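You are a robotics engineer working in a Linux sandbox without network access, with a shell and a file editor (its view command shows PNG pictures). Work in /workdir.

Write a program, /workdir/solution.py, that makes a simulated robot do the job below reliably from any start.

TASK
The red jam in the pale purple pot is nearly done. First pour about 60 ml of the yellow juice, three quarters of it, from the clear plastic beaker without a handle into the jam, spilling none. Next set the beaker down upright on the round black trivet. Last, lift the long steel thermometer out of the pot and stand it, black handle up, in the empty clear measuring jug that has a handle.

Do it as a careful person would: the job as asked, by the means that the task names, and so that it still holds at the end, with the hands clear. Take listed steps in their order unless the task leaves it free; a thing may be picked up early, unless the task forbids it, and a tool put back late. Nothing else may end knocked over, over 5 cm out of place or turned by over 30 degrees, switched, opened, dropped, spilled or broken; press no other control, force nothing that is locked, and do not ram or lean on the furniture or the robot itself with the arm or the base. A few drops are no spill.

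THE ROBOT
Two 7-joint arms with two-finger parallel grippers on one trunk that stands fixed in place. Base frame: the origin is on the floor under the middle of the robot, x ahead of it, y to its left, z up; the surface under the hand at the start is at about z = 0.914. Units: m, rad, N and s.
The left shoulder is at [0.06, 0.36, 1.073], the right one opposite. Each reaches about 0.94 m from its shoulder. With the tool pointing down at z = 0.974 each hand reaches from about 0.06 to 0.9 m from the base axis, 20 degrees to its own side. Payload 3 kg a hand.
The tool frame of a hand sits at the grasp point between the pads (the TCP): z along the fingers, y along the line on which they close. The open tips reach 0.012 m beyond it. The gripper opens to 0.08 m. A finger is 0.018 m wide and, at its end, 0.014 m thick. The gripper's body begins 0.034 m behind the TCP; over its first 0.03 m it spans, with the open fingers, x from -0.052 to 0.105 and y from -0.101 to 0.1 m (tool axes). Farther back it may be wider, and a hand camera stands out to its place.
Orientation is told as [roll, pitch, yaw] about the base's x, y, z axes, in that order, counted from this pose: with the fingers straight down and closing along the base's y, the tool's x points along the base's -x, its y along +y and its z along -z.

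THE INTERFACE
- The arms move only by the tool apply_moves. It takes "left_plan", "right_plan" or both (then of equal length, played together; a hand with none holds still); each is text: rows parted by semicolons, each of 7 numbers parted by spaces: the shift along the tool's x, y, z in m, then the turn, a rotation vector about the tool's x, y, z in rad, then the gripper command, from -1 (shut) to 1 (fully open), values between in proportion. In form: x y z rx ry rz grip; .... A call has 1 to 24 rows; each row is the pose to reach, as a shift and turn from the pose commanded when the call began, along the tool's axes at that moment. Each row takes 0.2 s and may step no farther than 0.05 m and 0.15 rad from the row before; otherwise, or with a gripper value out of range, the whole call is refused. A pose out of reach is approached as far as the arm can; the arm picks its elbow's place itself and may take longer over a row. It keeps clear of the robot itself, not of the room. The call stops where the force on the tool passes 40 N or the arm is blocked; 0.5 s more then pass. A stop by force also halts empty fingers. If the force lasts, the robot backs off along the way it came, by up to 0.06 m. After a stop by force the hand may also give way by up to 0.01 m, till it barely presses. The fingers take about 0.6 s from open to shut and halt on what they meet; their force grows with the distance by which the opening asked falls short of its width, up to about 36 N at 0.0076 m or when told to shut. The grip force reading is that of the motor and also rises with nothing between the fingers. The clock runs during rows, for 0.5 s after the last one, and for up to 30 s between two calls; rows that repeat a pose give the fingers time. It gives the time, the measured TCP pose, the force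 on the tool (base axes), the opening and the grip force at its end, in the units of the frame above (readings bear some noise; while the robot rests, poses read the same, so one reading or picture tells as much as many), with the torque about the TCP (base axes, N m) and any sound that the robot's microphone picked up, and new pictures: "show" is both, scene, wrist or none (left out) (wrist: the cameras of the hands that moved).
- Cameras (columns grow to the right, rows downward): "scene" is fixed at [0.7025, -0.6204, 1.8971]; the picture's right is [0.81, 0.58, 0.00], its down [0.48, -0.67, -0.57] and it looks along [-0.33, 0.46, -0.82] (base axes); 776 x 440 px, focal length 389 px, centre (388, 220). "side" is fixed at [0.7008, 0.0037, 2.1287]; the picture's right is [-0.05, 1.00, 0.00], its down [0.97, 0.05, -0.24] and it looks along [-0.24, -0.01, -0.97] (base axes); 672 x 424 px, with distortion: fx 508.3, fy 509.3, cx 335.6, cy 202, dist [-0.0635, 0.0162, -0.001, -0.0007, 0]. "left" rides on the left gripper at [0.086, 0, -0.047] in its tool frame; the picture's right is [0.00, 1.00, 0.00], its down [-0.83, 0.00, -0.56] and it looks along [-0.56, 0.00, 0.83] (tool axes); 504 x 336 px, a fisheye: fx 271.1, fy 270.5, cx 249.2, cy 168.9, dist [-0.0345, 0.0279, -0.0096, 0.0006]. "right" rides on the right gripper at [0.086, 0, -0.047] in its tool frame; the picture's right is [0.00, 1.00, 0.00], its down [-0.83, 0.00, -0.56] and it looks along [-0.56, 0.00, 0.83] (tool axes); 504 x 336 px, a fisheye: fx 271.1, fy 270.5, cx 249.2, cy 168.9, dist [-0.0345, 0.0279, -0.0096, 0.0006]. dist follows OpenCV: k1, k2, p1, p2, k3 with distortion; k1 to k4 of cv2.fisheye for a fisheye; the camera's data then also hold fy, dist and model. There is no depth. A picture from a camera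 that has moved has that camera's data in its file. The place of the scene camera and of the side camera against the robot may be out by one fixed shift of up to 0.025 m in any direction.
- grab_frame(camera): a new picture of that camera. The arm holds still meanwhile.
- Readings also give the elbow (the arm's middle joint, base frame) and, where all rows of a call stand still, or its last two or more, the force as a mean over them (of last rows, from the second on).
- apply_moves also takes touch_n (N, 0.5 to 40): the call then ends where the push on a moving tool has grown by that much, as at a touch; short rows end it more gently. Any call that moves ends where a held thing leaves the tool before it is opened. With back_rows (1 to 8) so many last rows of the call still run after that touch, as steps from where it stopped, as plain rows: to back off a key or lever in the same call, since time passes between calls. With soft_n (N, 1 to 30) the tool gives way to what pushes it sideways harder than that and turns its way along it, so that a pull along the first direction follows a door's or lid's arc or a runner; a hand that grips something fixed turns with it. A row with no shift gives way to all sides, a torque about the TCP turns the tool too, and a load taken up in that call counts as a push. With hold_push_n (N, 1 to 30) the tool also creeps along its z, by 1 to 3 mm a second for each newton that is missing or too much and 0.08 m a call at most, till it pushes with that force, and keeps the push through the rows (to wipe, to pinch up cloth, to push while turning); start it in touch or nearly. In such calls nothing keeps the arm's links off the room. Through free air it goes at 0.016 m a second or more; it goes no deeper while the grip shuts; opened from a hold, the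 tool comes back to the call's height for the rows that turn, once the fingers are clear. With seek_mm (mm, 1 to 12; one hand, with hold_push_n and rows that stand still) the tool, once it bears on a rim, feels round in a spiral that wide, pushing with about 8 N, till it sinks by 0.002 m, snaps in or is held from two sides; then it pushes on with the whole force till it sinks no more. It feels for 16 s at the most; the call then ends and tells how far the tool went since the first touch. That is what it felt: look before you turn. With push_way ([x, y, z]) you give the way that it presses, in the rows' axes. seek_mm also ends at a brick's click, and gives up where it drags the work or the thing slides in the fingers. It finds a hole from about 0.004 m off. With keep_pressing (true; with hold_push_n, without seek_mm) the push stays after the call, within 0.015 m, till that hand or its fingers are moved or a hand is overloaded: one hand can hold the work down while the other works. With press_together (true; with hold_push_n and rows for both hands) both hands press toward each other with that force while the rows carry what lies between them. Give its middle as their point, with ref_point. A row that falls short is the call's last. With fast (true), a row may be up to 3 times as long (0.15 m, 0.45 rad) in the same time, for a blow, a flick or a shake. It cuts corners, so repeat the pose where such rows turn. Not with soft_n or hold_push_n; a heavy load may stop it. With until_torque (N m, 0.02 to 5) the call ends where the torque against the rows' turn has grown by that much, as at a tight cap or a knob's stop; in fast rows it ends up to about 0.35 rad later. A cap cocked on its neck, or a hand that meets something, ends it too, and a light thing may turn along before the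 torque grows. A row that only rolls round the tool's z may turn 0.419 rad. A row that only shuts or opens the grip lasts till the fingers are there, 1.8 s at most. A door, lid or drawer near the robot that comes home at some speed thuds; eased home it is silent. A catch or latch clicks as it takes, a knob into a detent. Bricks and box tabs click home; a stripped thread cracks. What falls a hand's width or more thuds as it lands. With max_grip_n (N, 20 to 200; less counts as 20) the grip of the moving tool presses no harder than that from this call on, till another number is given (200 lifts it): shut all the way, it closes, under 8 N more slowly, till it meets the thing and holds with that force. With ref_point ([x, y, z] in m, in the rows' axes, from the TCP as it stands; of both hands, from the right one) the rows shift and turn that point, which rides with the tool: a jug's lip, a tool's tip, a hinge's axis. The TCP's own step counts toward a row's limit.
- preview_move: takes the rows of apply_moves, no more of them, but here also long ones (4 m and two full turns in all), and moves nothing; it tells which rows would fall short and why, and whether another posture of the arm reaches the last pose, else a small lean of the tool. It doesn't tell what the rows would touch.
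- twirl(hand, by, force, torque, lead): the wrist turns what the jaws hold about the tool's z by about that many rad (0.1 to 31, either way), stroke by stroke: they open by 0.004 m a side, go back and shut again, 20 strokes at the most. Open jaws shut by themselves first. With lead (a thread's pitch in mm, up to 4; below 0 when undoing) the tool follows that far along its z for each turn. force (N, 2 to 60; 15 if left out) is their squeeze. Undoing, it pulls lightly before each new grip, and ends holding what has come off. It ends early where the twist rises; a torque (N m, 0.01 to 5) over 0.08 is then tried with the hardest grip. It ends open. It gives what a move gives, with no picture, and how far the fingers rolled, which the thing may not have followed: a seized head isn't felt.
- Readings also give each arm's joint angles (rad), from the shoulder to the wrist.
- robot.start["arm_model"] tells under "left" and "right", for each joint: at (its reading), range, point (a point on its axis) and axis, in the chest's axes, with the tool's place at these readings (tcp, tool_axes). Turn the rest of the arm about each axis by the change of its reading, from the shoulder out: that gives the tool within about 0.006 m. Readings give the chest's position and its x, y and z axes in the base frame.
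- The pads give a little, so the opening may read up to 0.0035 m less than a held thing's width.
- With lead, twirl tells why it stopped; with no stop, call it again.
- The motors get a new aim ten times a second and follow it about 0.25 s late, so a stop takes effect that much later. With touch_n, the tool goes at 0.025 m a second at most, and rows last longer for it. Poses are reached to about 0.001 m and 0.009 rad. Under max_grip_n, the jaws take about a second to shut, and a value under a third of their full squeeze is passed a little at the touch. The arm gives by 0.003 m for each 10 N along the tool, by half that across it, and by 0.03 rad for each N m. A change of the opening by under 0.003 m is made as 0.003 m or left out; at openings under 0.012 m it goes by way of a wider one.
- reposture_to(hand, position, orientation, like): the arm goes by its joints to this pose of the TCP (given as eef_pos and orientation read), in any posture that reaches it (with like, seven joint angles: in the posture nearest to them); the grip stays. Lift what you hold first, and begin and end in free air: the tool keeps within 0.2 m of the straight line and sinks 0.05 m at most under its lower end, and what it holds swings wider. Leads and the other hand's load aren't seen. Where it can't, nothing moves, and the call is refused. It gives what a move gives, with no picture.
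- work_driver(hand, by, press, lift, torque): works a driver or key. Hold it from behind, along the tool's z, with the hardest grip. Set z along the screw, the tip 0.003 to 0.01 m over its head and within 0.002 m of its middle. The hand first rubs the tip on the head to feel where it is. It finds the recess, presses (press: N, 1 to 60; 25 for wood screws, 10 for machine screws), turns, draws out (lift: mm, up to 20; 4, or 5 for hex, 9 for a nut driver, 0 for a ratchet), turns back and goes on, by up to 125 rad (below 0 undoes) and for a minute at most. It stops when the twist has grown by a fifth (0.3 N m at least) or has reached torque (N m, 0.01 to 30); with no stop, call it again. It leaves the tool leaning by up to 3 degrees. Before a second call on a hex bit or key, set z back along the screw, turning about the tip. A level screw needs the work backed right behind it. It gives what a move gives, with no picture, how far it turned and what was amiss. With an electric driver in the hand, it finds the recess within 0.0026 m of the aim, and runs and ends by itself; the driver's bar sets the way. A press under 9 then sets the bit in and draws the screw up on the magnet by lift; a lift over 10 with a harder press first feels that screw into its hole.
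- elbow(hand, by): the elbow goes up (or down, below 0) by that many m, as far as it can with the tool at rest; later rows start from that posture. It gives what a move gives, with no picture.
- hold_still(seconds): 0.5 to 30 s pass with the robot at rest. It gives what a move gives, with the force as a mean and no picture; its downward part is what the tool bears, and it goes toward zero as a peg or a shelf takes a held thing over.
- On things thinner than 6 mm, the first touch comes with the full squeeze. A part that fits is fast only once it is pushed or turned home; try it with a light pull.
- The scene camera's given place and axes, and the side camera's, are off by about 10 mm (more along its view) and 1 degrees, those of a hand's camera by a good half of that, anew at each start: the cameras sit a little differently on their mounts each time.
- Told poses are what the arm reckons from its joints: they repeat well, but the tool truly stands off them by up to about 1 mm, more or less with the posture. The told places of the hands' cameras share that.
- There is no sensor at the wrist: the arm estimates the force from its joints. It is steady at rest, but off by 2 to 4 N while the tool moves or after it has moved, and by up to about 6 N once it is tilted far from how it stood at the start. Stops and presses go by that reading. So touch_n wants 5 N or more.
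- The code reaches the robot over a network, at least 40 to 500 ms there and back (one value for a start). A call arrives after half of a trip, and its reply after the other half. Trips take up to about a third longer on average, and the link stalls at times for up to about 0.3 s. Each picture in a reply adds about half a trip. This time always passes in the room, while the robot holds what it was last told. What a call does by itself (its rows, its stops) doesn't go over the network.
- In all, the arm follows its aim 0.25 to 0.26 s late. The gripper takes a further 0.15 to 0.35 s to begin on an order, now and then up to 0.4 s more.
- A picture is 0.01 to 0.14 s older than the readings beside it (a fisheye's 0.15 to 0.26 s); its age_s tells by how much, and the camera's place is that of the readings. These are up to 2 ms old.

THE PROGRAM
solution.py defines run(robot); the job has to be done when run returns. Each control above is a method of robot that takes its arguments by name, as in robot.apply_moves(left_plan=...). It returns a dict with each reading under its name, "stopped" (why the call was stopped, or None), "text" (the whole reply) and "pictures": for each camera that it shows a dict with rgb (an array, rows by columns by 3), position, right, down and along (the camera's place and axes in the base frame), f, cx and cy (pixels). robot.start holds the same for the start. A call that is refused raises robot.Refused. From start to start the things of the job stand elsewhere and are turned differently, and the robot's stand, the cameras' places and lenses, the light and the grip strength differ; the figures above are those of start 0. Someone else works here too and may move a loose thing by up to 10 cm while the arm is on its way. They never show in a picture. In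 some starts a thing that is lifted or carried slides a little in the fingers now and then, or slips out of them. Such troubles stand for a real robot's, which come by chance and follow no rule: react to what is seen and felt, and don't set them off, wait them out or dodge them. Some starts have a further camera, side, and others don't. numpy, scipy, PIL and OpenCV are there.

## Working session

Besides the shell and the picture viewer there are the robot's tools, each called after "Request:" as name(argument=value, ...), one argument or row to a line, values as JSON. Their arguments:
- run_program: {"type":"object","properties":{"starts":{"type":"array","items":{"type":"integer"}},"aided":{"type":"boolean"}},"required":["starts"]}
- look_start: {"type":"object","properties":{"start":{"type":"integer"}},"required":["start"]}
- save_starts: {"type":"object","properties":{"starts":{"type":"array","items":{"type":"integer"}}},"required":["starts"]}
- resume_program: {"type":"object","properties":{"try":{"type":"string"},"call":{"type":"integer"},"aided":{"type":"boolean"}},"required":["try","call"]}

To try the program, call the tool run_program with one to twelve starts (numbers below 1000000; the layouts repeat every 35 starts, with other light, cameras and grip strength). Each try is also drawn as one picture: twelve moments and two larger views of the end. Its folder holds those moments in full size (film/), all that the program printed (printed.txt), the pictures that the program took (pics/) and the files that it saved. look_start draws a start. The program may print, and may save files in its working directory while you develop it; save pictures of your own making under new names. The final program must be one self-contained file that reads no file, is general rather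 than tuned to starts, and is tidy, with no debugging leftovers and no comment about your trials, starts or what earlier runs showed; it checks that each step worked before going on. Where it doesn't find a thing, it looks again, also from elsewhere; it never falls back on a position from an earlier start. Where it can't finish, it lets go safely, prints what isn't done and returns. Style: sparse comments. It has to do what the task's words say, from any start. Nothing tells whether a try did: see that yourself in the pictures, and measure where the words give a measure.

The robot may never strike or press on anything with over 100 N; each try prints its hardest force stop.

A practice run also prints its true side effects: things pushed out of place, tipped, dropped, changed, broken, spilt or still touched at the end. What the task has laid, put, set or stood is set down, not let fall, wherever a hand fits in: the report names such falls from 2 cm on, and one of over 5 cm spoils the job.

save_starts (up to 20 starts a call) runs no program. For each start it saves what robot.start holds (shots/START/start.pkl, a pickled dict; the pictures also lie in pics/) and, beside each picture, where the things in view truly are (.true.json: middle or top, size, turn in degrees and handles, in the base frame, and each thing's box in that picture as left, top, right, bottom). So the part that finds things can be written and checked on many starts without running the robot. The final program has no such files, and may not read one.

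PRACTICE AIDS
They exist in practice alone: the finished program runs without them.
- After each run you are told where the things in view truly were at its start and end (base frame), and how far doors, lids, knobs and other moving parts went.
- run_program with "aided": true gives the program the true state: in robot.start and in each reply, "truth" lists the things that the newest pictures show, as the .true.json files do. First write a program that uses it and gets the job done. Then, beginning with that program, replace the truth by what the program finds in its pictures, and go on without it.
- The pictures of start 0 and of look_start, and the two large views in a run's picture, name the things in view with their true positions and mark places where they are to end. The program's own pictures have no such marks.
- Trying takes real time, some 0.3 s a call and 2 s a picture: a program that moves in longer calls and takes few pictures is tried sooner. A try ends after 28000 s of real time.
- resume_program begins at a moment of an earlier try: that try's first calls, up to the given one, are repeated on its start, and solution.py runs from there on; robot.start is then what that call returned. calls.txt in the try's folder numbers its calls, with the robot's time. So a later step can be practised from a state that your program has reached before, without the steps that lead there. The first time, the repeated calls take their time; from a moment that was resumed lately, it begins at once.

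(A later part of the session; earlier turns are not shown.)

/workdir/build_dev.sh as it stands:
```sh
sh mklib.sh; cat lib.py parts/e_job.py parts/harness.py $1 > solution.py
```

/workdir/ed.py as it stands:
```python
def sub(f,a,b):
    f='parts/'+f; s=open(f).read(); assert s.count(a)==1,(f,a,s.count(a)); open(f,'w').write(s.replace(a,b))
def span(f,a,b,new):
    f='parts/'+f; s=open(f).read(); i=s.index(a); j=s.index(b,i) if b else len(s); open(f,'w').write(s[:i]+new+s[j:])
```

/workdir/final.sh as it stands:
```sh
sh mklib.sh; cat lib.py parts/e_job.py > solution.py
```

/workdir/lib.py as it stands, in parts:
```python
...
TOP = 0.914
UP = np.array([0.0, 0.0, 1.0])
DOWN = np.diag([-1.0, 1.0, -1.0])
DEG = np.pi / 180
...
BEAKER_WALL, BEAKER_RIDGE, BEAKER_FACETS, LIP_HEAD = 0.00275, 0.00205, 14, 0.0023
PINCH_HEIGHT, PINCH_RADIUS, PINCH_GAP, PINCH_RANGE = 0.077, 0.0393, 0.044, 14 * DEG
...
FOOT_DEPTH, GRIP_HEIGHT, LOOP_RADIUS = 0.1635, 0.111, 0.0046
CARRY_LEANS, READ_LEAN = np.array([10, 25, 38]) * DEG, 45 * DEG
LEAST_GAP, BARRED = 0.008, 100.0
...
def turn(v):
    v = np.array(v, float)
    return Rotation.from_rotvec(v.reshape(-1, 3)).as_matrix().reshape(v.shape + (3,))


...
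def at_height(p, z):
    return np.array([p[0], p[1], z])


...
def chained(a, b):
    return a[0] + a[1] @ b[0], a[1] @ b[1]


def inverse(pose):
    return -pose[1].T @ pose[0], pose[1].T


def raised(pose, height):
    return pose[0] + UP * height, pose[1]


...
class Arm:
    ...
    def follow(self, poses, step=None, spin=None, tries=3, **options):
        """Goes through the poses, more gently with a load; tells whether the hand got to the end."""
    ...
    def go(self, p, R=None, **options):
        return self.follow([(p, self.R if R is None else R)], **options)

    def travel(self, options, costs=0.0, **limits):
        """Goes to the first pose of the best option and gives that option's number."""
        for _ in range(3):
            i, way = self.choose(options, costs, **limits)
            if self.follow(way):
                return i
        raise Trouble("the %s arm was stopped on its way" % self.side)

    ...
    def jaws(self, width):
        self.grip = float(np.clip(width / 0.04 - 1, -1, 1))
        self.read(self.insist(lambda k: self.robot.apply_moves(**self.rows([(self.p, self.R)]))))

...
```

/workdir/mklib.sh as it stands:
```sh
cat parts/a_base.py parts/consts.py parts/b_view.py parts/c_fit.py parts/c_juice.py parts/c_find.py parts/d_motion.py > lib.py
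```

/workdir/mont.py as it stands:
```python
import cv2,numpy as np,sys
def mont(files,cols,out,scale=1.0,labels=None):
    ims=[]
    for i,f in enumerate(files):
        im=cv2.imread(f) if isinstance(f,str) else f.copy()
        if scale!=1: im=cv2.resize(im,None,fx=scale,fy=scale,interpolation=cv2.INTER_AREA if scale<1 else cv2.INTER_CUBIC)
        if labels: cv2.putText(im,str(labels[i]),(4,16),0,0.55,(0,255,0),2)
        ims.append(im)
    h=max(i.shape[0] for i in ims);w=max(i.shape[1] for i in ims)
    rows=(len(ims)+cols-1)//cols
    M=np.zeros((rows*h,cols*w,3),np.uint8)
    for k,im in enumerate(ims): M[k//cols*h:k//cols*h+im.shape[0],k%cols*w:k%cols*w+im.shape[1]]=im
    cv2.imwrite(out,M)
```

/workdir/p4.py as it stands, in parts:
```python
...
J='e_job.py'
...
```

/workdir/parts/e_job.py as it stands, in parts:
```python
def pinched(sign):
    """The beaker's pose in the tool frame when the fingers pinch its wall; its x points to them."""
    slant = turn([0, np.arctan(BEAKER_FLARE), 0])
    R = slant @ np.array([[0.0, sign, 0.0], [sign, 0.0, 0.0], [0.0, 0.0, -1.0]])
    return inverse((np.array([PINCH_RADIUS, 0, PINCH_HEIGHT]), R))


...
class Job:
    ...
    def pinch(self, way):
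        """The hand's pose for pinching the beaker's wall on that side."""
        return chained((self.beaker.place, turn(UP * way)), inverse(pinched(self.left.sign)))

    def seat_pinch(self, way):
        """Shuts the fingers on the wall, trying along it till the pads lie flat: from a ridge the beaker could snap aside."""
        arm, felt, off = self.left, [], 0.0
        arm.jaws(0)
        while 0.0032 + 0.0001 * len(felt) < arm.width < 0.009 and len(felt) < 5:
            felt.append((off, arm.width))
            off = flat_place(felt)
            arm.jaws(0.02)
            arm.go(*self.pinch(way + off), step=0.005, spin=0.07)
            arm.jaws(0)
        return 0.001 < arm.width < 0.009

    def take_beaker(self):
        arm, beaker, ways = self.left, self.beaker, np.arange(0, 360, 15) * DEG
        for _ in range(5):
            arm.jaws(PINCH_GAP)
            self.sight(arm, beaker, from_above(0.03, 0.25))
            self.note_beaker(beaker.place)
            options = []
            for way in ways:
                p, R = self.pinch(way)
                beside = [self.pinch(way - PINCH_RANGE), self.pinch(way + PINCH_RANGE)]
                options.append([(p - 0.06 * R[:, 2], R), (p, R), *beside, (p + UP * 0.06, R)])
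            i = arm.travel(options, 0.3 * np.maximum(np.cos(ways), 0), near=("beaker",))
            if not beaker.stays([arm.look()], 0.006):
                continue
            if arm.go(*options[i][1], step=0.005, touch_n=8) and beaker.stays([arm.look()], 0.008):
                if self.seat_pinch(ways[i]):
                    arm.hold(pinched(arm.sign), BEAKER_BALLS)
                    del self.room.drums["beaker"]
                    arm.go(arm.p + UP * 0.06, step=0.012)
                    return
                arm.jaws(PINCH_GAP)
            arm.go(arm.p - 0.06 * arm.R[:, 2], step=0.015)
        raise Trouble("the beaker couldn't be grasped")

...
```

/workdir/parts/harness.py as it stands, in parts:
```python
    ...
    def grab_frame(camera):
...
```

```bash
cd /workdir
python3 - <<'EOF'
from ed import sub
sub('e_job.py','''        while 0.0032 + 0.0001 * len(felt) < arm.width < 0.009 and len(felt) < 5:''','''        while BEAKER_WALL + 0.0003 + 0.0001 * max(len(felt) - 4, 0) < arm.width < 0.009 and len(felt) < 9:''')
EOF
cat > parts/hook_seat2.py <<'EOF'

def HOOK(G, J, T):
    J["took"] = True
    def truth(arm):
        r = arm.robot.grab_frame(camera="left")
        return [x for x in r["truth"] if x["name"] == "measuring beaker"][0]
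    def pour(self):
        arm, beaker = self.left, self.beaker
        held, ways = pinched(arm.sign), np.arange(0, 360, 15) * DEG
        arm.jaws(PINCH_GAP)
        grasps = [chained((beaker.place, turn(UP * way)), inverse(held)) for way in ways]
        options = [[(p - 0.06 * R[:, 2], R), (p, R), self.pinch(w - .45), self.pinch(w + .45)] for (p, R), w in zip(grasps, ways)]
        i = arm.travel(options, 0.3 * np.maximum(np.cos(ways), 0), near=("beaker",)); way = ways[i]
        arm.go(*options[i][1], step=.01); print()
        for k in range(12):
            t = truth(arm)
            beaker.place = at_height(t["centre"], TOP) + np.r_[np.random.randn(2) * .001, 0]
            w = way + np.random.uniform(-13, 13) * DEG
            arm.go(*self.pinch(w), step=.005)
            self.seat_pinch(w)
            print("%.1f |" % (arm.width * 1000), end=" ")
            arm.jaws(.03)
        raise SystemExit
    Job.pour = pour
EOF
sh build_dev.sh parts/hook_seat2.py
```

```text
(no output)
```

Request:
run_program(
  starts=[0,174,2015,2005],
  aided=true,
)

```text
start 0: the program ran to its end; ended at 152 s after 146 calls; force stops 0; side effects: none; picture: runs/042_start0/film.png
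truly, at the start (base frame, m): measuring beaker middle [0.409, 0.172, 0.965], turned -84.0 degrees; jam pot middle [0.549, -0.129, 0.975], turned 3.0 degrees; trivet top [0.448, 0.469, 0.932], turned -57.0 degrees; jam thermometer middle [0.586, 0.004, 1.08], turned -16.0 degrees; measuring jug top [0.501, -0.487, 0.918], turned -166.0 degrees; dotted spatula middle [0.448, -0.166, 1.015], turned 111.0 degrees; thermometer clip middle [0.59, 0.004, 1.024], turned to -7.7 degrees (shut -19.0, open 25.0)
truly, at the end (base frame, m): measuring beaker middle [0.404, 0.164, 0.965], turned -99.0 degrees; jam pot middle [0.549, -0.129, 0.975], turned 3.0 degrees; trivet top [0.448, 0.469, 0.932], turned -57.0 degrees; jam thermometer middle [0.586, 0.004, 1.08], turned -16.0 degrees; measuring jug top [0.501, -0.487, 0.918], turned -166.0 degrees; trivet middle [0.448, 0.469, 0.923], turned -57.0 degrees; measuring jug middle [0.487, -0.491, 0.986], turned -166.0 degrees; dotted spatula middle [0.448, -0.166, 1.015], turned 111.0 degrees; drawer cabinet top drawer middle [0.564, 0.416, 0.766], slid to 0.0 (shut 0.0, open 0.4); jar lid middle [0.795, 0.18, 0.994], turned -80.0 degrees; capped canning jar middle [0.795, 0.18, 0.956], turned -80.0 degrees; spoon rest middle [0.725, 0.4, 0.928], turned -6.0 degrees; open canning jar middle [0.795, 0.28, 0.956], turned -60.0 degrees; strawberry middle [0.65, -0.415, 0.929], turned 111.0 degrees
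truly, parts that move: thermometer clip turns from -19 (shut) to 25 (open) degrees: -7.7 at the start, -7.7 to -7.7 on the way, -7.7 at the end; dial turns from 0 (shut) to 355 (open) degrees: 0 at the start, 0 to 0 on the way, 0 at the end; drawer cabinet top drawer slides from 0 (shut) to 400 (open) mm: 0 at the start, 0 to 0 on the way, 0 at the end
p0.57(0); b0.34(1); t0.68(1); j0.35(1); p0.63(0); clip 72 2.3; 
4.5>-8; 3.0 | 4.7>-10; 3.2>-12; 3.0 | 4.0>-5; 4.7>5; 2.7 | 4.3>-7; 3.0 | 3.5>-3; 2.7 | 4.5>-8; 4.3>10; 2.7 | 4.0>-5; 4.5>5; 2.7 | 4.3>-7; 4.7>7; 3.2>9; 3.5>6; 2.7 | 2.7 | 4.0>-5; 2.7 | 4.0>-5; 4.5>5; 2.7 | 3.2>-2; 3.7>2; 3.0 | end t 152

start 174: the program ran to its end; ended at 194 s after 155 calls; force stops 0; side effects: none; picture: runs/042_start174/film.png
truly, at the start (base frame, m): measuring beaker middle [0.609, 0.239, 0.965], turned -91.0 degrees; jam pot middle [0.426, -0.052, 0.975], turned 81.0 degrees; trivet top [0.377, 0.398, 0.932], turned 108.0 degrees; jam thermometer middle [0.304, 0.013, 1.08], turned 61.0 degrees; measuring jug top [0.368, -0.369, 0.918], turned -66.0 degrees; dotted spatula middle [0.44, -0.158, 1.015], turned -172.0 degrees; jar lid middle [0.745, 0.18, 0.994], turned -80.0 degrees; open canning jar middle [0.745, 0.28, 0.956], turned -60.0 degrees; capped canning jar middle [0.745, 0.18, 0.956], turned -80.0 degrees; spoon rest middle [0.675, 0.4, 0.928], turned -6.0 degrees; ladle middle [0.845, 0.34, 0.958], turned -87.0 degrees; dial middle [0.755, 0.065, 0.962], turned to 0.0 degrees (shut 0.0, open 355.0); trivet middle [0.377, 0.398, 0.923], turned 108.0 degrees; measuring jug middle [0.374, -0.382, 0.986], turned -66.0 degrees
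truly, at the end (base frame, m): measuring beaker middle [0.611, 0.245, 0.965], turned -83.0 degrees; jam pot middle [0.426, -0.052, 0.975], turned 81.0 degrees; trivet top [0.377, 0.398, 0.932], turned 108.0 degrees; jam thermometer middle [0.304, 0.013, 1.08], turned 61.0 degrees; measuring jug top [0.368, -0.369, 0.918], turned -66.0 degrees; open canning jar middle [0.745, 0.28, 0.956], turned -60.0 degrees; spoon rest middle [0.675, 0.4, 0.928], turned -6.0 degrees; jar lid middle [0.745, 0.18, 0.994], turned -80.0 degrees; capped canning jar middle [0.745, 0.18, 0.956], turned -80.0 degrees; trivet middle [0.377, 0.398, 0.923], turned 108.0 degrees; ladle middle [0.845, 0.34, 0.958], turned -87.0 degrees; dial middle [0.755, 0.065, 0.962], turned to 0.0 degrees (shut 0.0, open 355.0); drawer cabinet top drawer middle [0.514, 0.416, 0.766], slid to 0.0 (shut 0.0, open 0.4); kitchen timer middle [0.755, 0.065, 0.931], turned -100.0 degrees; measuring jug middle [0.374, -0.382, 0.986], turned -66.0 degrees; potato masher middle [0.955, 0.37, 0.944], turned 88.0 degrees
truly, parts that move: dial turns from 0 (shut) to 355 (open) degrees: 0 at the start, 0 to 0 on the way, 0 at the end; thermometer clip turns from -19 (shut) to 25 (open) degrees: -7.7 at the start, -7.7 to -7.7 on the way, -7.7 at the end; drawer cabinet top drawer slides from 0 (shut) to 400 (open) mm: 0 at the start, 0 to 0 on the way, 0 at the end
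p0.54(1); b0.27(2); t0.65(1); j0.25(0); p0.56(1); clip 151 0.8; p0.62(1); clip 147 1.4; 
4.3>-7; 4.8>7; 3.1>8; 2.8 | 4.1>-6; 2.8 | 3.2>-2; 3.6>2; 2.8 | 4.6>-9; 2.8 | 4.5>-8; 2.8 | 3.6>3; 4.3>-4; 2.9 | 3.6>3; 2.9 | 4.8>-13; 3.4>10; 3.9>-10; 2.8 | 4.8>-13; 3.4>10; 3.8>-10; 2.8 | 2.8 | 4.8>-13; 2.8 | 4.3>-7; 2.9 | end t 194

start 2015: the program ran to its end; ended at 162 s after 152 calls; force stops 0; side effects: none; picture: runs/042_start2015/film.png
truly, at the start (base frame, m): measuring beaker middle [0.524, 0.187, 0.965], turned 3.0 degrees; jam pot middle [0.475, -0.07, 0.975], turned -91.0 degrees; trivet top [0.377, 0.423, 0.932], turned 166.0 degrees; jam thermometer middle [0.606, -0.116, 1.08], turned -110.0 degrees; measuring jug top [0.438, -0.483, 0.918], turned 163.0 degrees; thermometer clip middle [0.605, -0.12, 1.024], turned to -7.7 degrees (shut -19.0, open 25.0); dotted spatula middle [0.445, 0.033, 1.015], turned 17.0 degrees
truly, at the end (base frame, m): measuring beaker middle [0.523, 0.184, 0.965], turned 0.0 degrees; jam pot middle [0.475, -0.07, 0.975], turned -91.0 degrees; trivet top [0.377, 0.423, 0.932], turned 166.0 degrees; jam thermometer middle [0.606, -0.116, 1.08], turned -110.0 degrees; measuring jug top [0.438, -0.483, 0.918], turned 163.0 degrees; dotted spatula middle [0.445, 0.033, 1.015], turned 17.0 degrees; jar lid middle [0.745, 0.18, 0.994], turned -80.0 degrees; capped canning jar middle [0.745, 0.18, 0.956], turned -80.0 degrees; open canning jar middle [0.745, 0.28, 0.956], turned -60.0 degrees; spoon rest middle [0.675, 0.4, 0.928], turned -6.0 degrees; trivet middle [0.377, 0.423, 0.923], turned 166.0 degrees; dial middle [0.755, 0.065, 0.962], turned to 0.0 degrees (shut 0.0, open 355.0); kitchen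 timer middle [0.755, 0.065, 0.931], turned -100.0 degrees; measuring jug middle [0.424, -0.479, 0.986], turned 163.0 degrees; ladle middle [0.845, 0.34, 0.958], turned -87.0 degrees; pot holder middle [0.915, 0.08, 0.92], turned -86.0 degrees
truly, parts that move: thermometer clip turns from -19 (shut) to 25 (open) degrees: -7.7 at the start, -7.7 to -7.7 on the way, -7.7 at the end; dial turns from 0 (shut) to 355 (open) degrees: 0 at the start, 0 to 0 on the way, 0 at the end
p0.52(1); b0.34(1); t0.65(1); j0.43(0); p0.52(1); clip -21 2.2; 
3.6>3; 3.2>5; 3.2>3; 2.8 | 4.4>8; 3.2>10; 2.8 | 4.4>8; 3.2>10; 2.8 | 2.8 | 3.2>-2; 3.6>2; 2.8 | 4.4>8; 2.8 | 4.4>8; 4.4>-10; 2.8 | 4.4>8; 4.8>-7; 2.8 | 4.4>8; 4.4>-10; 2.8 | 4.0>-5; 3.2>-7; 2.8 | 3.2>-2; 3.6>2; 2.8 | 4.4>8; 4.8>-7; 2.8 | end t 162

start 2005: the program ran to its end; ended at 184 s after 155 calls; force stops 0; side effects: none; picture: runs/042_start2005/film.png
truly, at the start (base frame, m): measuring beaker middle [0.616, 0.269, 0.965], turned 79.0 degrees; jam pot middle [0.415, 0.011, 0.975], turned -86.0 degrees; trivet top [0.393, 0.563, 0.932], turned 166.0 degrees; jam thermometer middle [0.549, -0.025, 1.08], turned -106.0 degrees; dotted spatula middle [0.377, 0.111, 1.015], turned 21.0 degrees; jar lid middle [0.745, 0.23, 0.994], turned -80.0 degrees; strawberry middle [0.61, -0.27, 0.929], turned -90.0 degrees; measuring jug middle [0.364, -0.351, 0.986], turned 56.0 degrees; open canning jar middle [0.745, 0.33, 0.956], turned -60.0 degrees; capped canning jar middle [0.745, 0.23, 0.956], turned -80.0 degrees; spoon rest middle [0.675, 0.45, 0.928], turned -6.0 degrees; strawberry middle [0.65, -0.32, 0.93], turned -23.0 degrees; strawberry middle [0.69, -0.286, 0.927], turned 46.0 degrees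; trivet middle [0.393, 0.563, 0.923], turned 166.0 degrees; strawberry middle [0.6, -0.365, 0.929], turned 111.0 degrees
truly, at the end (base frame, m): measuring beaker middle [0.616, 0.275, 0.965], turned 86.0 degrees; jam pot middle [0.415, 0.011, 0.975], turned -86.0 degrees; trivet top [0.393, 0.563, 0.932], turned 166.0 degrees; jam thermometer middle [0.549, -0.025, 1.08], turned -106.0 degrees; open canning jar middle [0.745, 0.33, 0.956], turned -60.0 degrees; jar lid middle [0.745, 0.23, 0.994], turned -80.0 degrees; capped canning jar middle [0.745, 0.23, 0.956], turned -80.0 degrees; spoon rest middle [0.675, 0.45, 0.928], turned -6.0 degrees; dial middle [0.755, 0.115, 0.962], turned to 0.0 degrees (shut 0.0, open 355.0); kitchen timer middle [0.755, 0.115, 0.931], turned -100.0 degrees; ladle middle [0.845, 0.39, 0.958], turned -87.0 degrees; dotted spatula middle [0.377, 0.111, 1.015], turned 21.0 degrees; trivet middle [0.393, 0.563, 0.923], turned 166.0 degrees; measuring jug middle [0.364, -0.351, 0.986], turned 56.0 degrees; pot holder middle [0.915, 0.13, 0.92], turned -86.0 degrees; potato masher middle [0.955, 0.42, 0.944], turned 88.0 degrees
truly, parts that move: dial turns from 0 (shut) to 355 (open) degrees: 0 at the start, 0 to 0 on the way, 0 at the end
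p0.50(1); b0.29(1); t0.62(1); j0.23(1); p0.56(1); clip -15 2.5; 
4.8>-13; 3.8>9; 3.1>10; 2.9 | 2.9 | 4.3>-7; 2.9 | 4.6>-9; 3.1>-10; 3.6>-8; 2.9 | 3.8>-4; 3.4>-7; 3.8>-3; 2.9 | 4.8>-13; 2.9 | 4.1>-6; 3.1>-5; 3.1>-7; 3.4>-4; 2.9 | 4.1>-6; 3.1>-5; 2.9 | 3.8>-4; 3.1>-4; 2.9 | 4.1>-6; 4.8>6; 2.9 | 2.9 | 3.8>-4; 4.8>5; 2.9 | end t 184
```

```bash
cd /workdir && python3 - <<'EOF'
from mont import mont
import glob
fs=[];ls=[]
for r in ('038_start2008','038_start2012','038_start2009'):
    L=sorted(glob.glob('runs/%s/pics/*_right.png'%r))[-3:]
    fs+=L; ls+=[r[-4:]+' '+l[-13:-10] for l in L]
mont(fs,3,'v/m.png',1.0,ls)
EOF
tail -26 runs/038_start2008/calls.txt | tr '\n' ';'; echo; tail -26 runs/038_start2012/calls.txt | tr '\n' ';'; cat parts/hook_therm.py parts/hook_trace.py
```

```text
109 183.4 s apply_moves;110 185.4 s apply_moves;111 188.2 s apply_moves;112 190.9 s apply_moves;113 191.5 s preview_move;114 196.4 s apply_moves;115 197.7 s hold_still;116 197.9 s grab_frame;117 198.7 s preview_move;118 202.9 s apply_moves;119 207.9 s apply_moves;120 210.8 s apply_moves;121 212.2 s apply_moves;122 216.9 s apply_moves;123 218.3 s apply_moves;124 219.8 s apply_moves;125 221.2 s apply_moves;126 225.0 s apply_moves;127 226.2 s hold_still;128 226.5 s grab_frame;129 227.6 s preview_move;130 232.7 s apply_moves;131 234.0 s hold_still;132 234.2 s grab_frame;133 235.2 s preview_move;134 236.1 s apply_moves;
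103 149.9 s apply_moves;104 153.1 s apply_moves;105 154.2 s hold_still;106 154.3 s grab_frame;107 157.8 s apply_moves;108 159.4 s apply_moves;109 162.1 s apply_moves;110 164.5 s apply_moves;111 164.9 s preview_move;112 169.4 s apply_moves;113 170.5 s hold_still;114 170.6 s grab_frame;115 171.2 s preview_move;116 175.2 s apply_moves;117 180.0 s apply_moves;118 182.6 s apply_moves;119 183.8 s apply_moves;120 188.2 s apply_moves;121 189.2 s apply_moves;122 190.6 s apply_moves;123 191.8 s apply_moves;124 195.4 s apply_moves;125 196.5 s hold_still;126 196.6 s grab_frame;127 197.4 s preview_move;128 199.0 s apply_moves;
def HOOK(G, J, T):
    Job.pour = lambda self: None
    Job.set_beaker_down = lambda self: self.park(self.left)

def HOOK(G, J, T):
    import traceback
    Job.pour = lambda self: None
    Job.set_beaker_down = lambda self: self.park(self.left)
    def traced(name):
        f = getattr(Arm, name)
        def g(self, *a, **k):
            r = f(self, *a, **k)
            names = [x.name for x in traceback.extract_stack()]
            if "stand_in" in names and "travel" not in names and self.p[2] < 1.26:
                self.look(); t = T["jam thermometer"]
                print("\n", name, np.round(self.at, 3), "F", np.round(self.reply["right_wrist_force"]), t["centre"], t["tilt"], t["yaw"], end="")
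            return r
        setattr(Arm, name, g)
    traced("follow"); traced("jaws")
```

View /workdir/v/m.png

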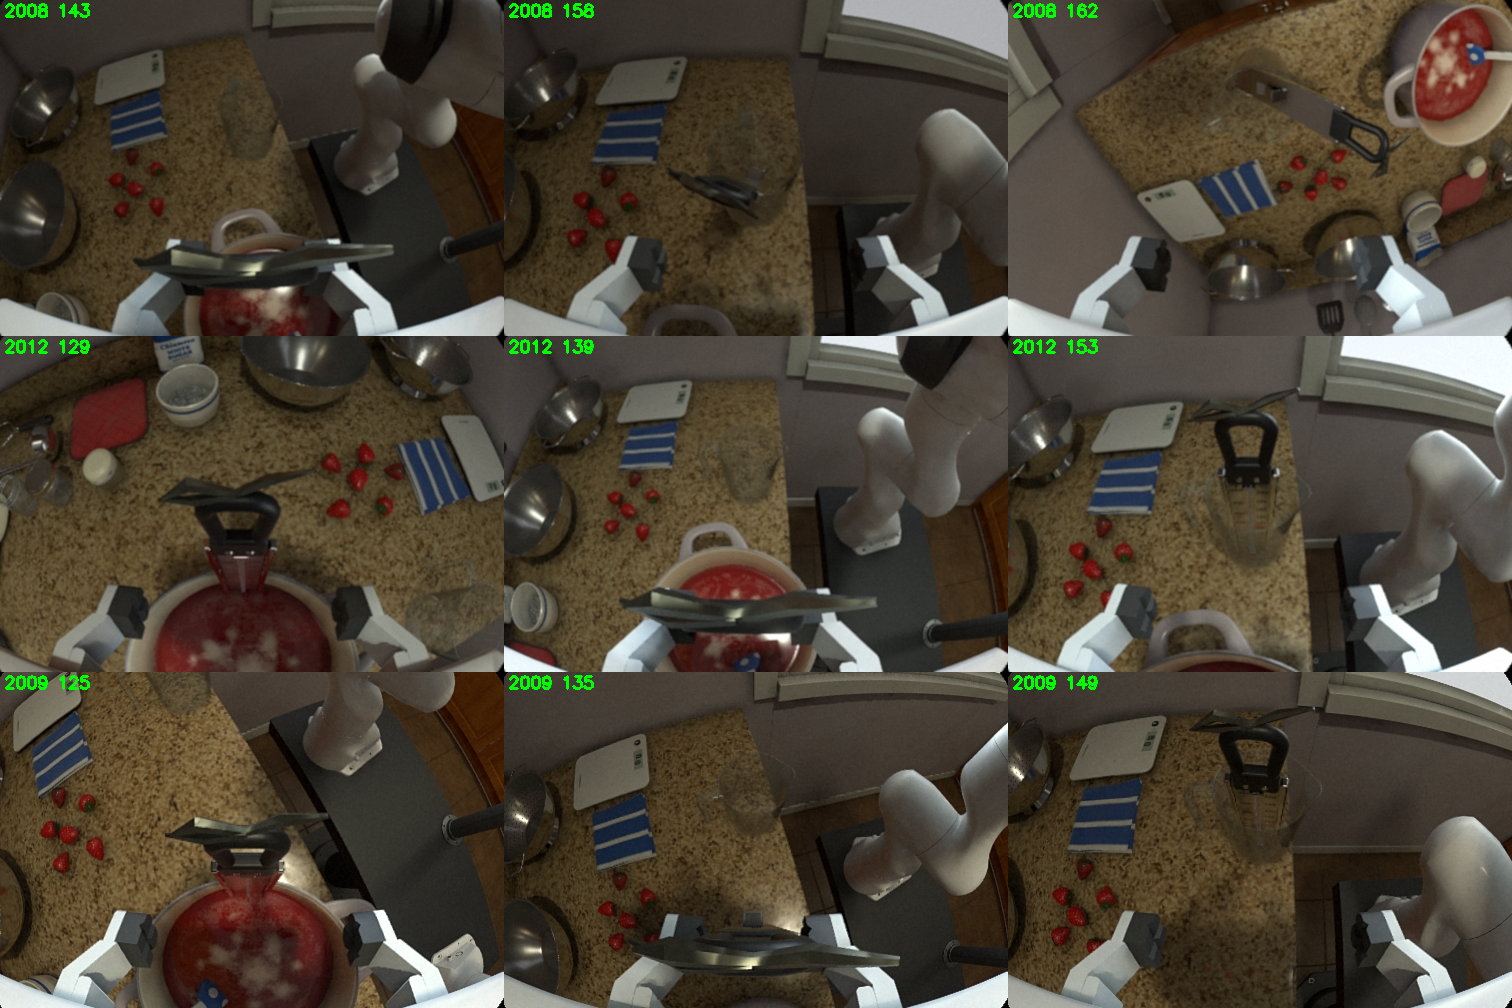

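```bash
cd /workdir && python3 - <<'EOF'
from ed import sub
sub('e_job.py','''                    arm.go(arm.p + UP * 0.06, step=0.012)
''','''                    plumb = arm.p, turn(np.cross(UP, arm.R[:, 2])) @ arm.R
                    arm.follow([raised((arm.p, arm.R), 0.006), raised(plumb, 0.025), raised(plumb, 0.06)], 0.012)
''')
sub('a_base.py','np.array([10, 25, 38]) * DEG','np.array([5, 14, 25, 38]) * DEG')
EOF
cat t38.py; sh mklib.sh; python3 - <<'EOF'
import sys; sys.path.insert(0,'.')
from lib import *
R=turn([0.05,0.06,0])@turn([0,0,1.])@DOWN
print(R[:,2],(turn(np.cross(UP,R[:,2]))@R)[:,2])
EOF
```

```text
import sys,time,traceback,os,types,numpy as np,pickle
S=types.ModuleType('S'); exec(open('lib.py').read()+open('parts/e_job.py').read(),S.__dict__)
from fake import Fake
def setup(n,jit=0,seed=0):
    r=Fake(n%35,S); T={t['name']:t for t in r.truth}; rng=np.random.default_rng(seed)
    def place(name):
        t=T[name]; return S.at_height(t.get('top',t.get('centre')),S.TOP)
    if n>=1000:
        rng=np.random.default_rng(n); r.edge=rng.choice([.24,.29,.29,.34,.39]); U=rng.uniform
        while True:
            po,be,tr,ju=[np.array([r.edge+U(a,b),U(c,d),S.TOP]) for a,b,c,d in((.1,.22,-.19,.01),(.04,.34,.12,.4),(.09,.15,.25,.6),(.05,.19,-.6,-.35))]
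            if S.apart(po,be)>.255 and S.apart(be,tr)>.17 and S.apart(tr,po)>.33 and S.apart(ju,po)>.3: break
        b=(71+90*rng.integers(4)+U(-30,30))*S.DEG
        T={'jam pot':dict(centre=po),'measuring beaker':dict(centre=be),'trivet':dict(centre=tr),'measuring jug':dict(centre=ju),'jam thermometer':dict(centre=po+.13*S.heading(b))}
    r.desc='edge %.2f pot %s beaker %s trivet %s jug %s clip %d'%(r.edge,*[np.round(place(k)[:2],2) for k in('jam pot','measuring beaker','trivet','measuring jug')],S.bearing(np.array(T['jam thermometer']['centre'])-place('jam pot'))/S.DEG)
    job=S.Job(r); job.room.edge=r.edge
    S.Arm.look=lambda self,s=.5: None
    S.Round.find=lambda self,*a: True
    S.Round.stays=lambda self,*a: True
    for th,name in((job.pot,'jam pot'),(job.beaker,'measuring beaker'),(job.trivet,'trivet'),(job.jug,'measuring jug')):
        th.put(place(name)+jit*np.r_[rng.uniform(-1,1,2),0])
    pot=place('jam pot'); cw=S.bearing(np.array(T['jam thermometer']['centre'])-pot)
    S.find_clipped=lambda v,p:(S.clipped_on(p,cw),3)
    S.find_spatula=lambda v,p:(cw+126*S.DEG,3)
    S.fit_handle=lambda v,pose:(pose,[1])
    S.gauge=lambda v,pose,held,ml,d:(ml,held,1)
    S.find_leaning=lambda v,j:((j+S.UP*.167,np.eye(3)),[1])
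    job.note_pot([])
    S.Job.lower=lambda self,arm,pose,*a: arm.go(*pose)
    for arm in(job.left,job.right): arm.go(np.array([min(arm.p[0],.45),arm.p[1],1.34]))
    for arm,(x,y,z,yaw,dip) in((job.right,(0.42, 0.46, 1.31, -75, 50)),(job.left,(0.42, 0.2, 1.33, 60, 62))):
        arm.travel([[(np.array([x, arm.sign * y, z]), S.view_pose(np.zeros(3), 0, arm.sign * yaw, dip)[1])]])
    rep=r.rep
    def rep2(text=''):
        o=rep(text)
        if o['right_grip_width']<.01: o['right_grip_width']=.0385
        return o
    r.rep=rep2
    return r,job
if __name__=='__main__':
    jit=float(sys.argv[1])
    for n in map(int,sys.argv[2:]):
        t=time.time(); out=[n]
        try:
            r,job=setup(n,jit,n)
            op=job.over_pot
            def over():
                x=op(); out.append(('lean',round(x[1]/S.DEG),np.round(x[0][0]-job.pot.place,3).tolist())); return x
            job.over_pot=over
            for s in(job.pour,job.set_beaker_down,job.stand_thermometer): job.attempt(s)
            out.append('ok')
        except Exception as e: out+=[repr(e),[f.name for f in traceback.extract_tb(e.__traceback__)][1:4],r.desc]
        print(*out,round(time.time()-t),flush=True)
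[-0.05993902  0.04994918 -0.99695155] [-6.09813976e-05  5.08178314e-05 -9.99999997e-01]
```

```bash
cd /workdir && (OMP_NUM_THREADS=1 timeout 560 python3 t38.py 0 $(seq 0 17) $(seq 1000 1009) > v/a.txt 2>&1 &  OMP_NUM_THREADS=1 timeout 560 python3 t38.py 0 $(seq 18 34) $(seq 1010 1019) > v/b.txt 2>&1; wait); cat v/a.txt v/b.txt | cut -c1-110
```

```text
0 ('lean', 5, [-0.035, 0.0, 0.182]) ok 12
1 ('lean', 5, [0.018, -0.03, 0.182]) ok 12
2 ('lean', 5, [0.018, -0.03, 0.207]) ok 12
3 ('lean', 5, [-0.035, 0.0, 0.207]) ok 10
4 ('lean', 5, [0.0, 0.0, 0.207]) ok 10
5 ('lean', 14, [0.017, -0.03, 0.242]) ok 11
6 ('lean', 5, [-0.018, -0.03, 0.207]) ok 11
7 ('lean', 5, [0.0, 0.0, 0.207]) ok 11
8 ('lean', 5, [0.0, 0.0, 0.207]) ok 11
9 ('lean', 5, [0.017, -0.03, 0.182]) ok 13
10 ('lean', 5, [0.0, 0.0, 0.207]) ok 11
11 ('lean', 5, [0.0, 0.0, 0.182]) ok 10
12 ('lean', 5, [0.018, -0.03, 0.182]) ok 12
13 ('lean', 5, [0.0, 0.0, 0.207]) ok 11
14 ('lean', 5, [0.0, 0.0, 0.207]) ok 11
15 ('lean', 5, [0.017, -0.03, 0.182]) ok 11
16 ('lean', 25, [-0.035, 0.0, 0.207]) ok 24
17 ('lean', 5, [0.0, 0.0, 0.207]) ok 11
1000 ('lean', 5, [0.0, 0.0, 0.207]) ok 11
1001 ('lean', 5, [-0.018, 0.03, 0.207]) ok 11
1002 ('lean', 5, [0.017, 0.03, 0.207]) ok 12
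1003 ('lean', 5, [-0.018, -0.03, 0.182]) ok 12
1004 ('lean', 5, [0.018, -0.03, 0.182]) ok 12
1005 ('lean', 5, [0.035, 0.0, 0.242]) ok 12
1006 ('lean', 5, [0.035, 0.0, 0.207]) ok 11
1007 ('lean', 5, [-0.018, -0.03, 0.182]) ok 12
1008 ('lean', 14, [0.018, -0.03, 0.182]) ok 12
1009 ('lean', 5, [0.018, 0.03, 0.242]) ok 12
18 ('lean', 5, [0.0, 0.0, 0.207]) ok 12
19 ('lean', 5, [-0.018, -0.03, 0.207]) ok 12
20 ('lean', 5, [0.0, 0.0, 0.207]) ok 11
21 ('lean', 5, [0.0, 0.0, 0.207]) ok 11
22 ('lean', 5, [0.0, 0.0, 0.207]) ok 10
23 ('lean', 5, [0.0, 0.0, 0.207]) ok 11
24 ('lean', 5, [-0.035, 0.0, 0.182]) ok 12
25 ('lean', 5, [0.0, 0.0, 0.242]) ok 11
26 ('lean', 5, [0.017, -0.03, 0.182]) ok 13
27 ('lean', 5, [0.0, 0.0, 0.207]) ok 11
28 ('lean', 5, [0.018, -0.03, 0.207]) ok 13
29 ('lean', 5, [-0.018, -0.03, 0.182]) ok 11
30 ('lean', 5, [0.0, 0.0, 0.242]) ok 11
31 ('lean', 5, [-0.018, 0.03, 0.242]) ok 11
32 ('lean', 5, [0.017, -0.03, 0.182]) ok 12
33 ('lean', 5, [0.0, 0.0, 0.207]) ok 10
34 ('lean', 5, [0.035, 0.0, 0.182]) ok 11
1010 ('lean', 5, [0.017, -0.03, 0.182]) ok 12
1011 ('lean', 5, [0.018, 0.03, 0.182]) ok 12
1012 ('lean', 5, [0.035, 0.0, 0.207]) ok 11
1013 ('lean', 5, [0.0, 0.0, 0.207]) ok 11
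1014 ('lean', 5, [0.035, 0.0, 0.242]) ok 11
1015 ('lean', 5, [0.018, 0.03, 0.242]) ok 11
1016 ('lean', 5, [0.018, -0.03, 0.182]) ok 12
1017 ('lean', 5, [0.0, 0.0, 0.207]) ok 10
1018 ('lean', 5, [0.0, 0.0, 0.207]) ok 10
1019 ('lean', 5, [0.018, -0.03, 0.207]) ok 12
```

```bash
cd /workdir && python3 - <<'EOF'
from ed import sub
sub('e_job.py','''                    plumb = arm.p, turn''','''                    # The pinched wall hangs plumb, so that a slide along it doesn't kick the juice sideways.
                    plumb = arm.p, turn''')
EOF
sh final.sh && python3 -m py_compile solution.py && awk 'length>128' solution.py; cp solution.py v/final_2.py; diff v/final_1.py v/final_2.py
```

```text
28c28
< CARRY_LEANS, READ_LEAN = np.array([10, 25, 38]) * DEG, 45 * DEG
---
> CARRY_LEANS, READ_LEAN = np.array([5, 14, 25, 38]) * DEG, 45 * DEG
1009c1009
<         while 0.0032 + 0.0001 * len(felt) < arm.width < 0.009 and len(felt) < 5:
---
>         while BEAKER_WALL + 0.0003 + 0.0001 * max(len(felt) - 4, 0) < arm.width < 0.009 and len(felt) < 9:
1035c1035,1037
<                     arm.go(arm.p + UP * 0.06, step=0.012)
---
>                     # The pinched wall hangs plumb, so that a slide along it doesn't kick the juice sideways.
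>                     plumb = arm.p, turn(np.cross(UP, arm.R[:, 2])) @ arm.R
>                     arm.follow([raised((arm.p, arm.R), 0.006), raised(plumb, 0.025), raised(plumb, 0.06)], 0.012)
```

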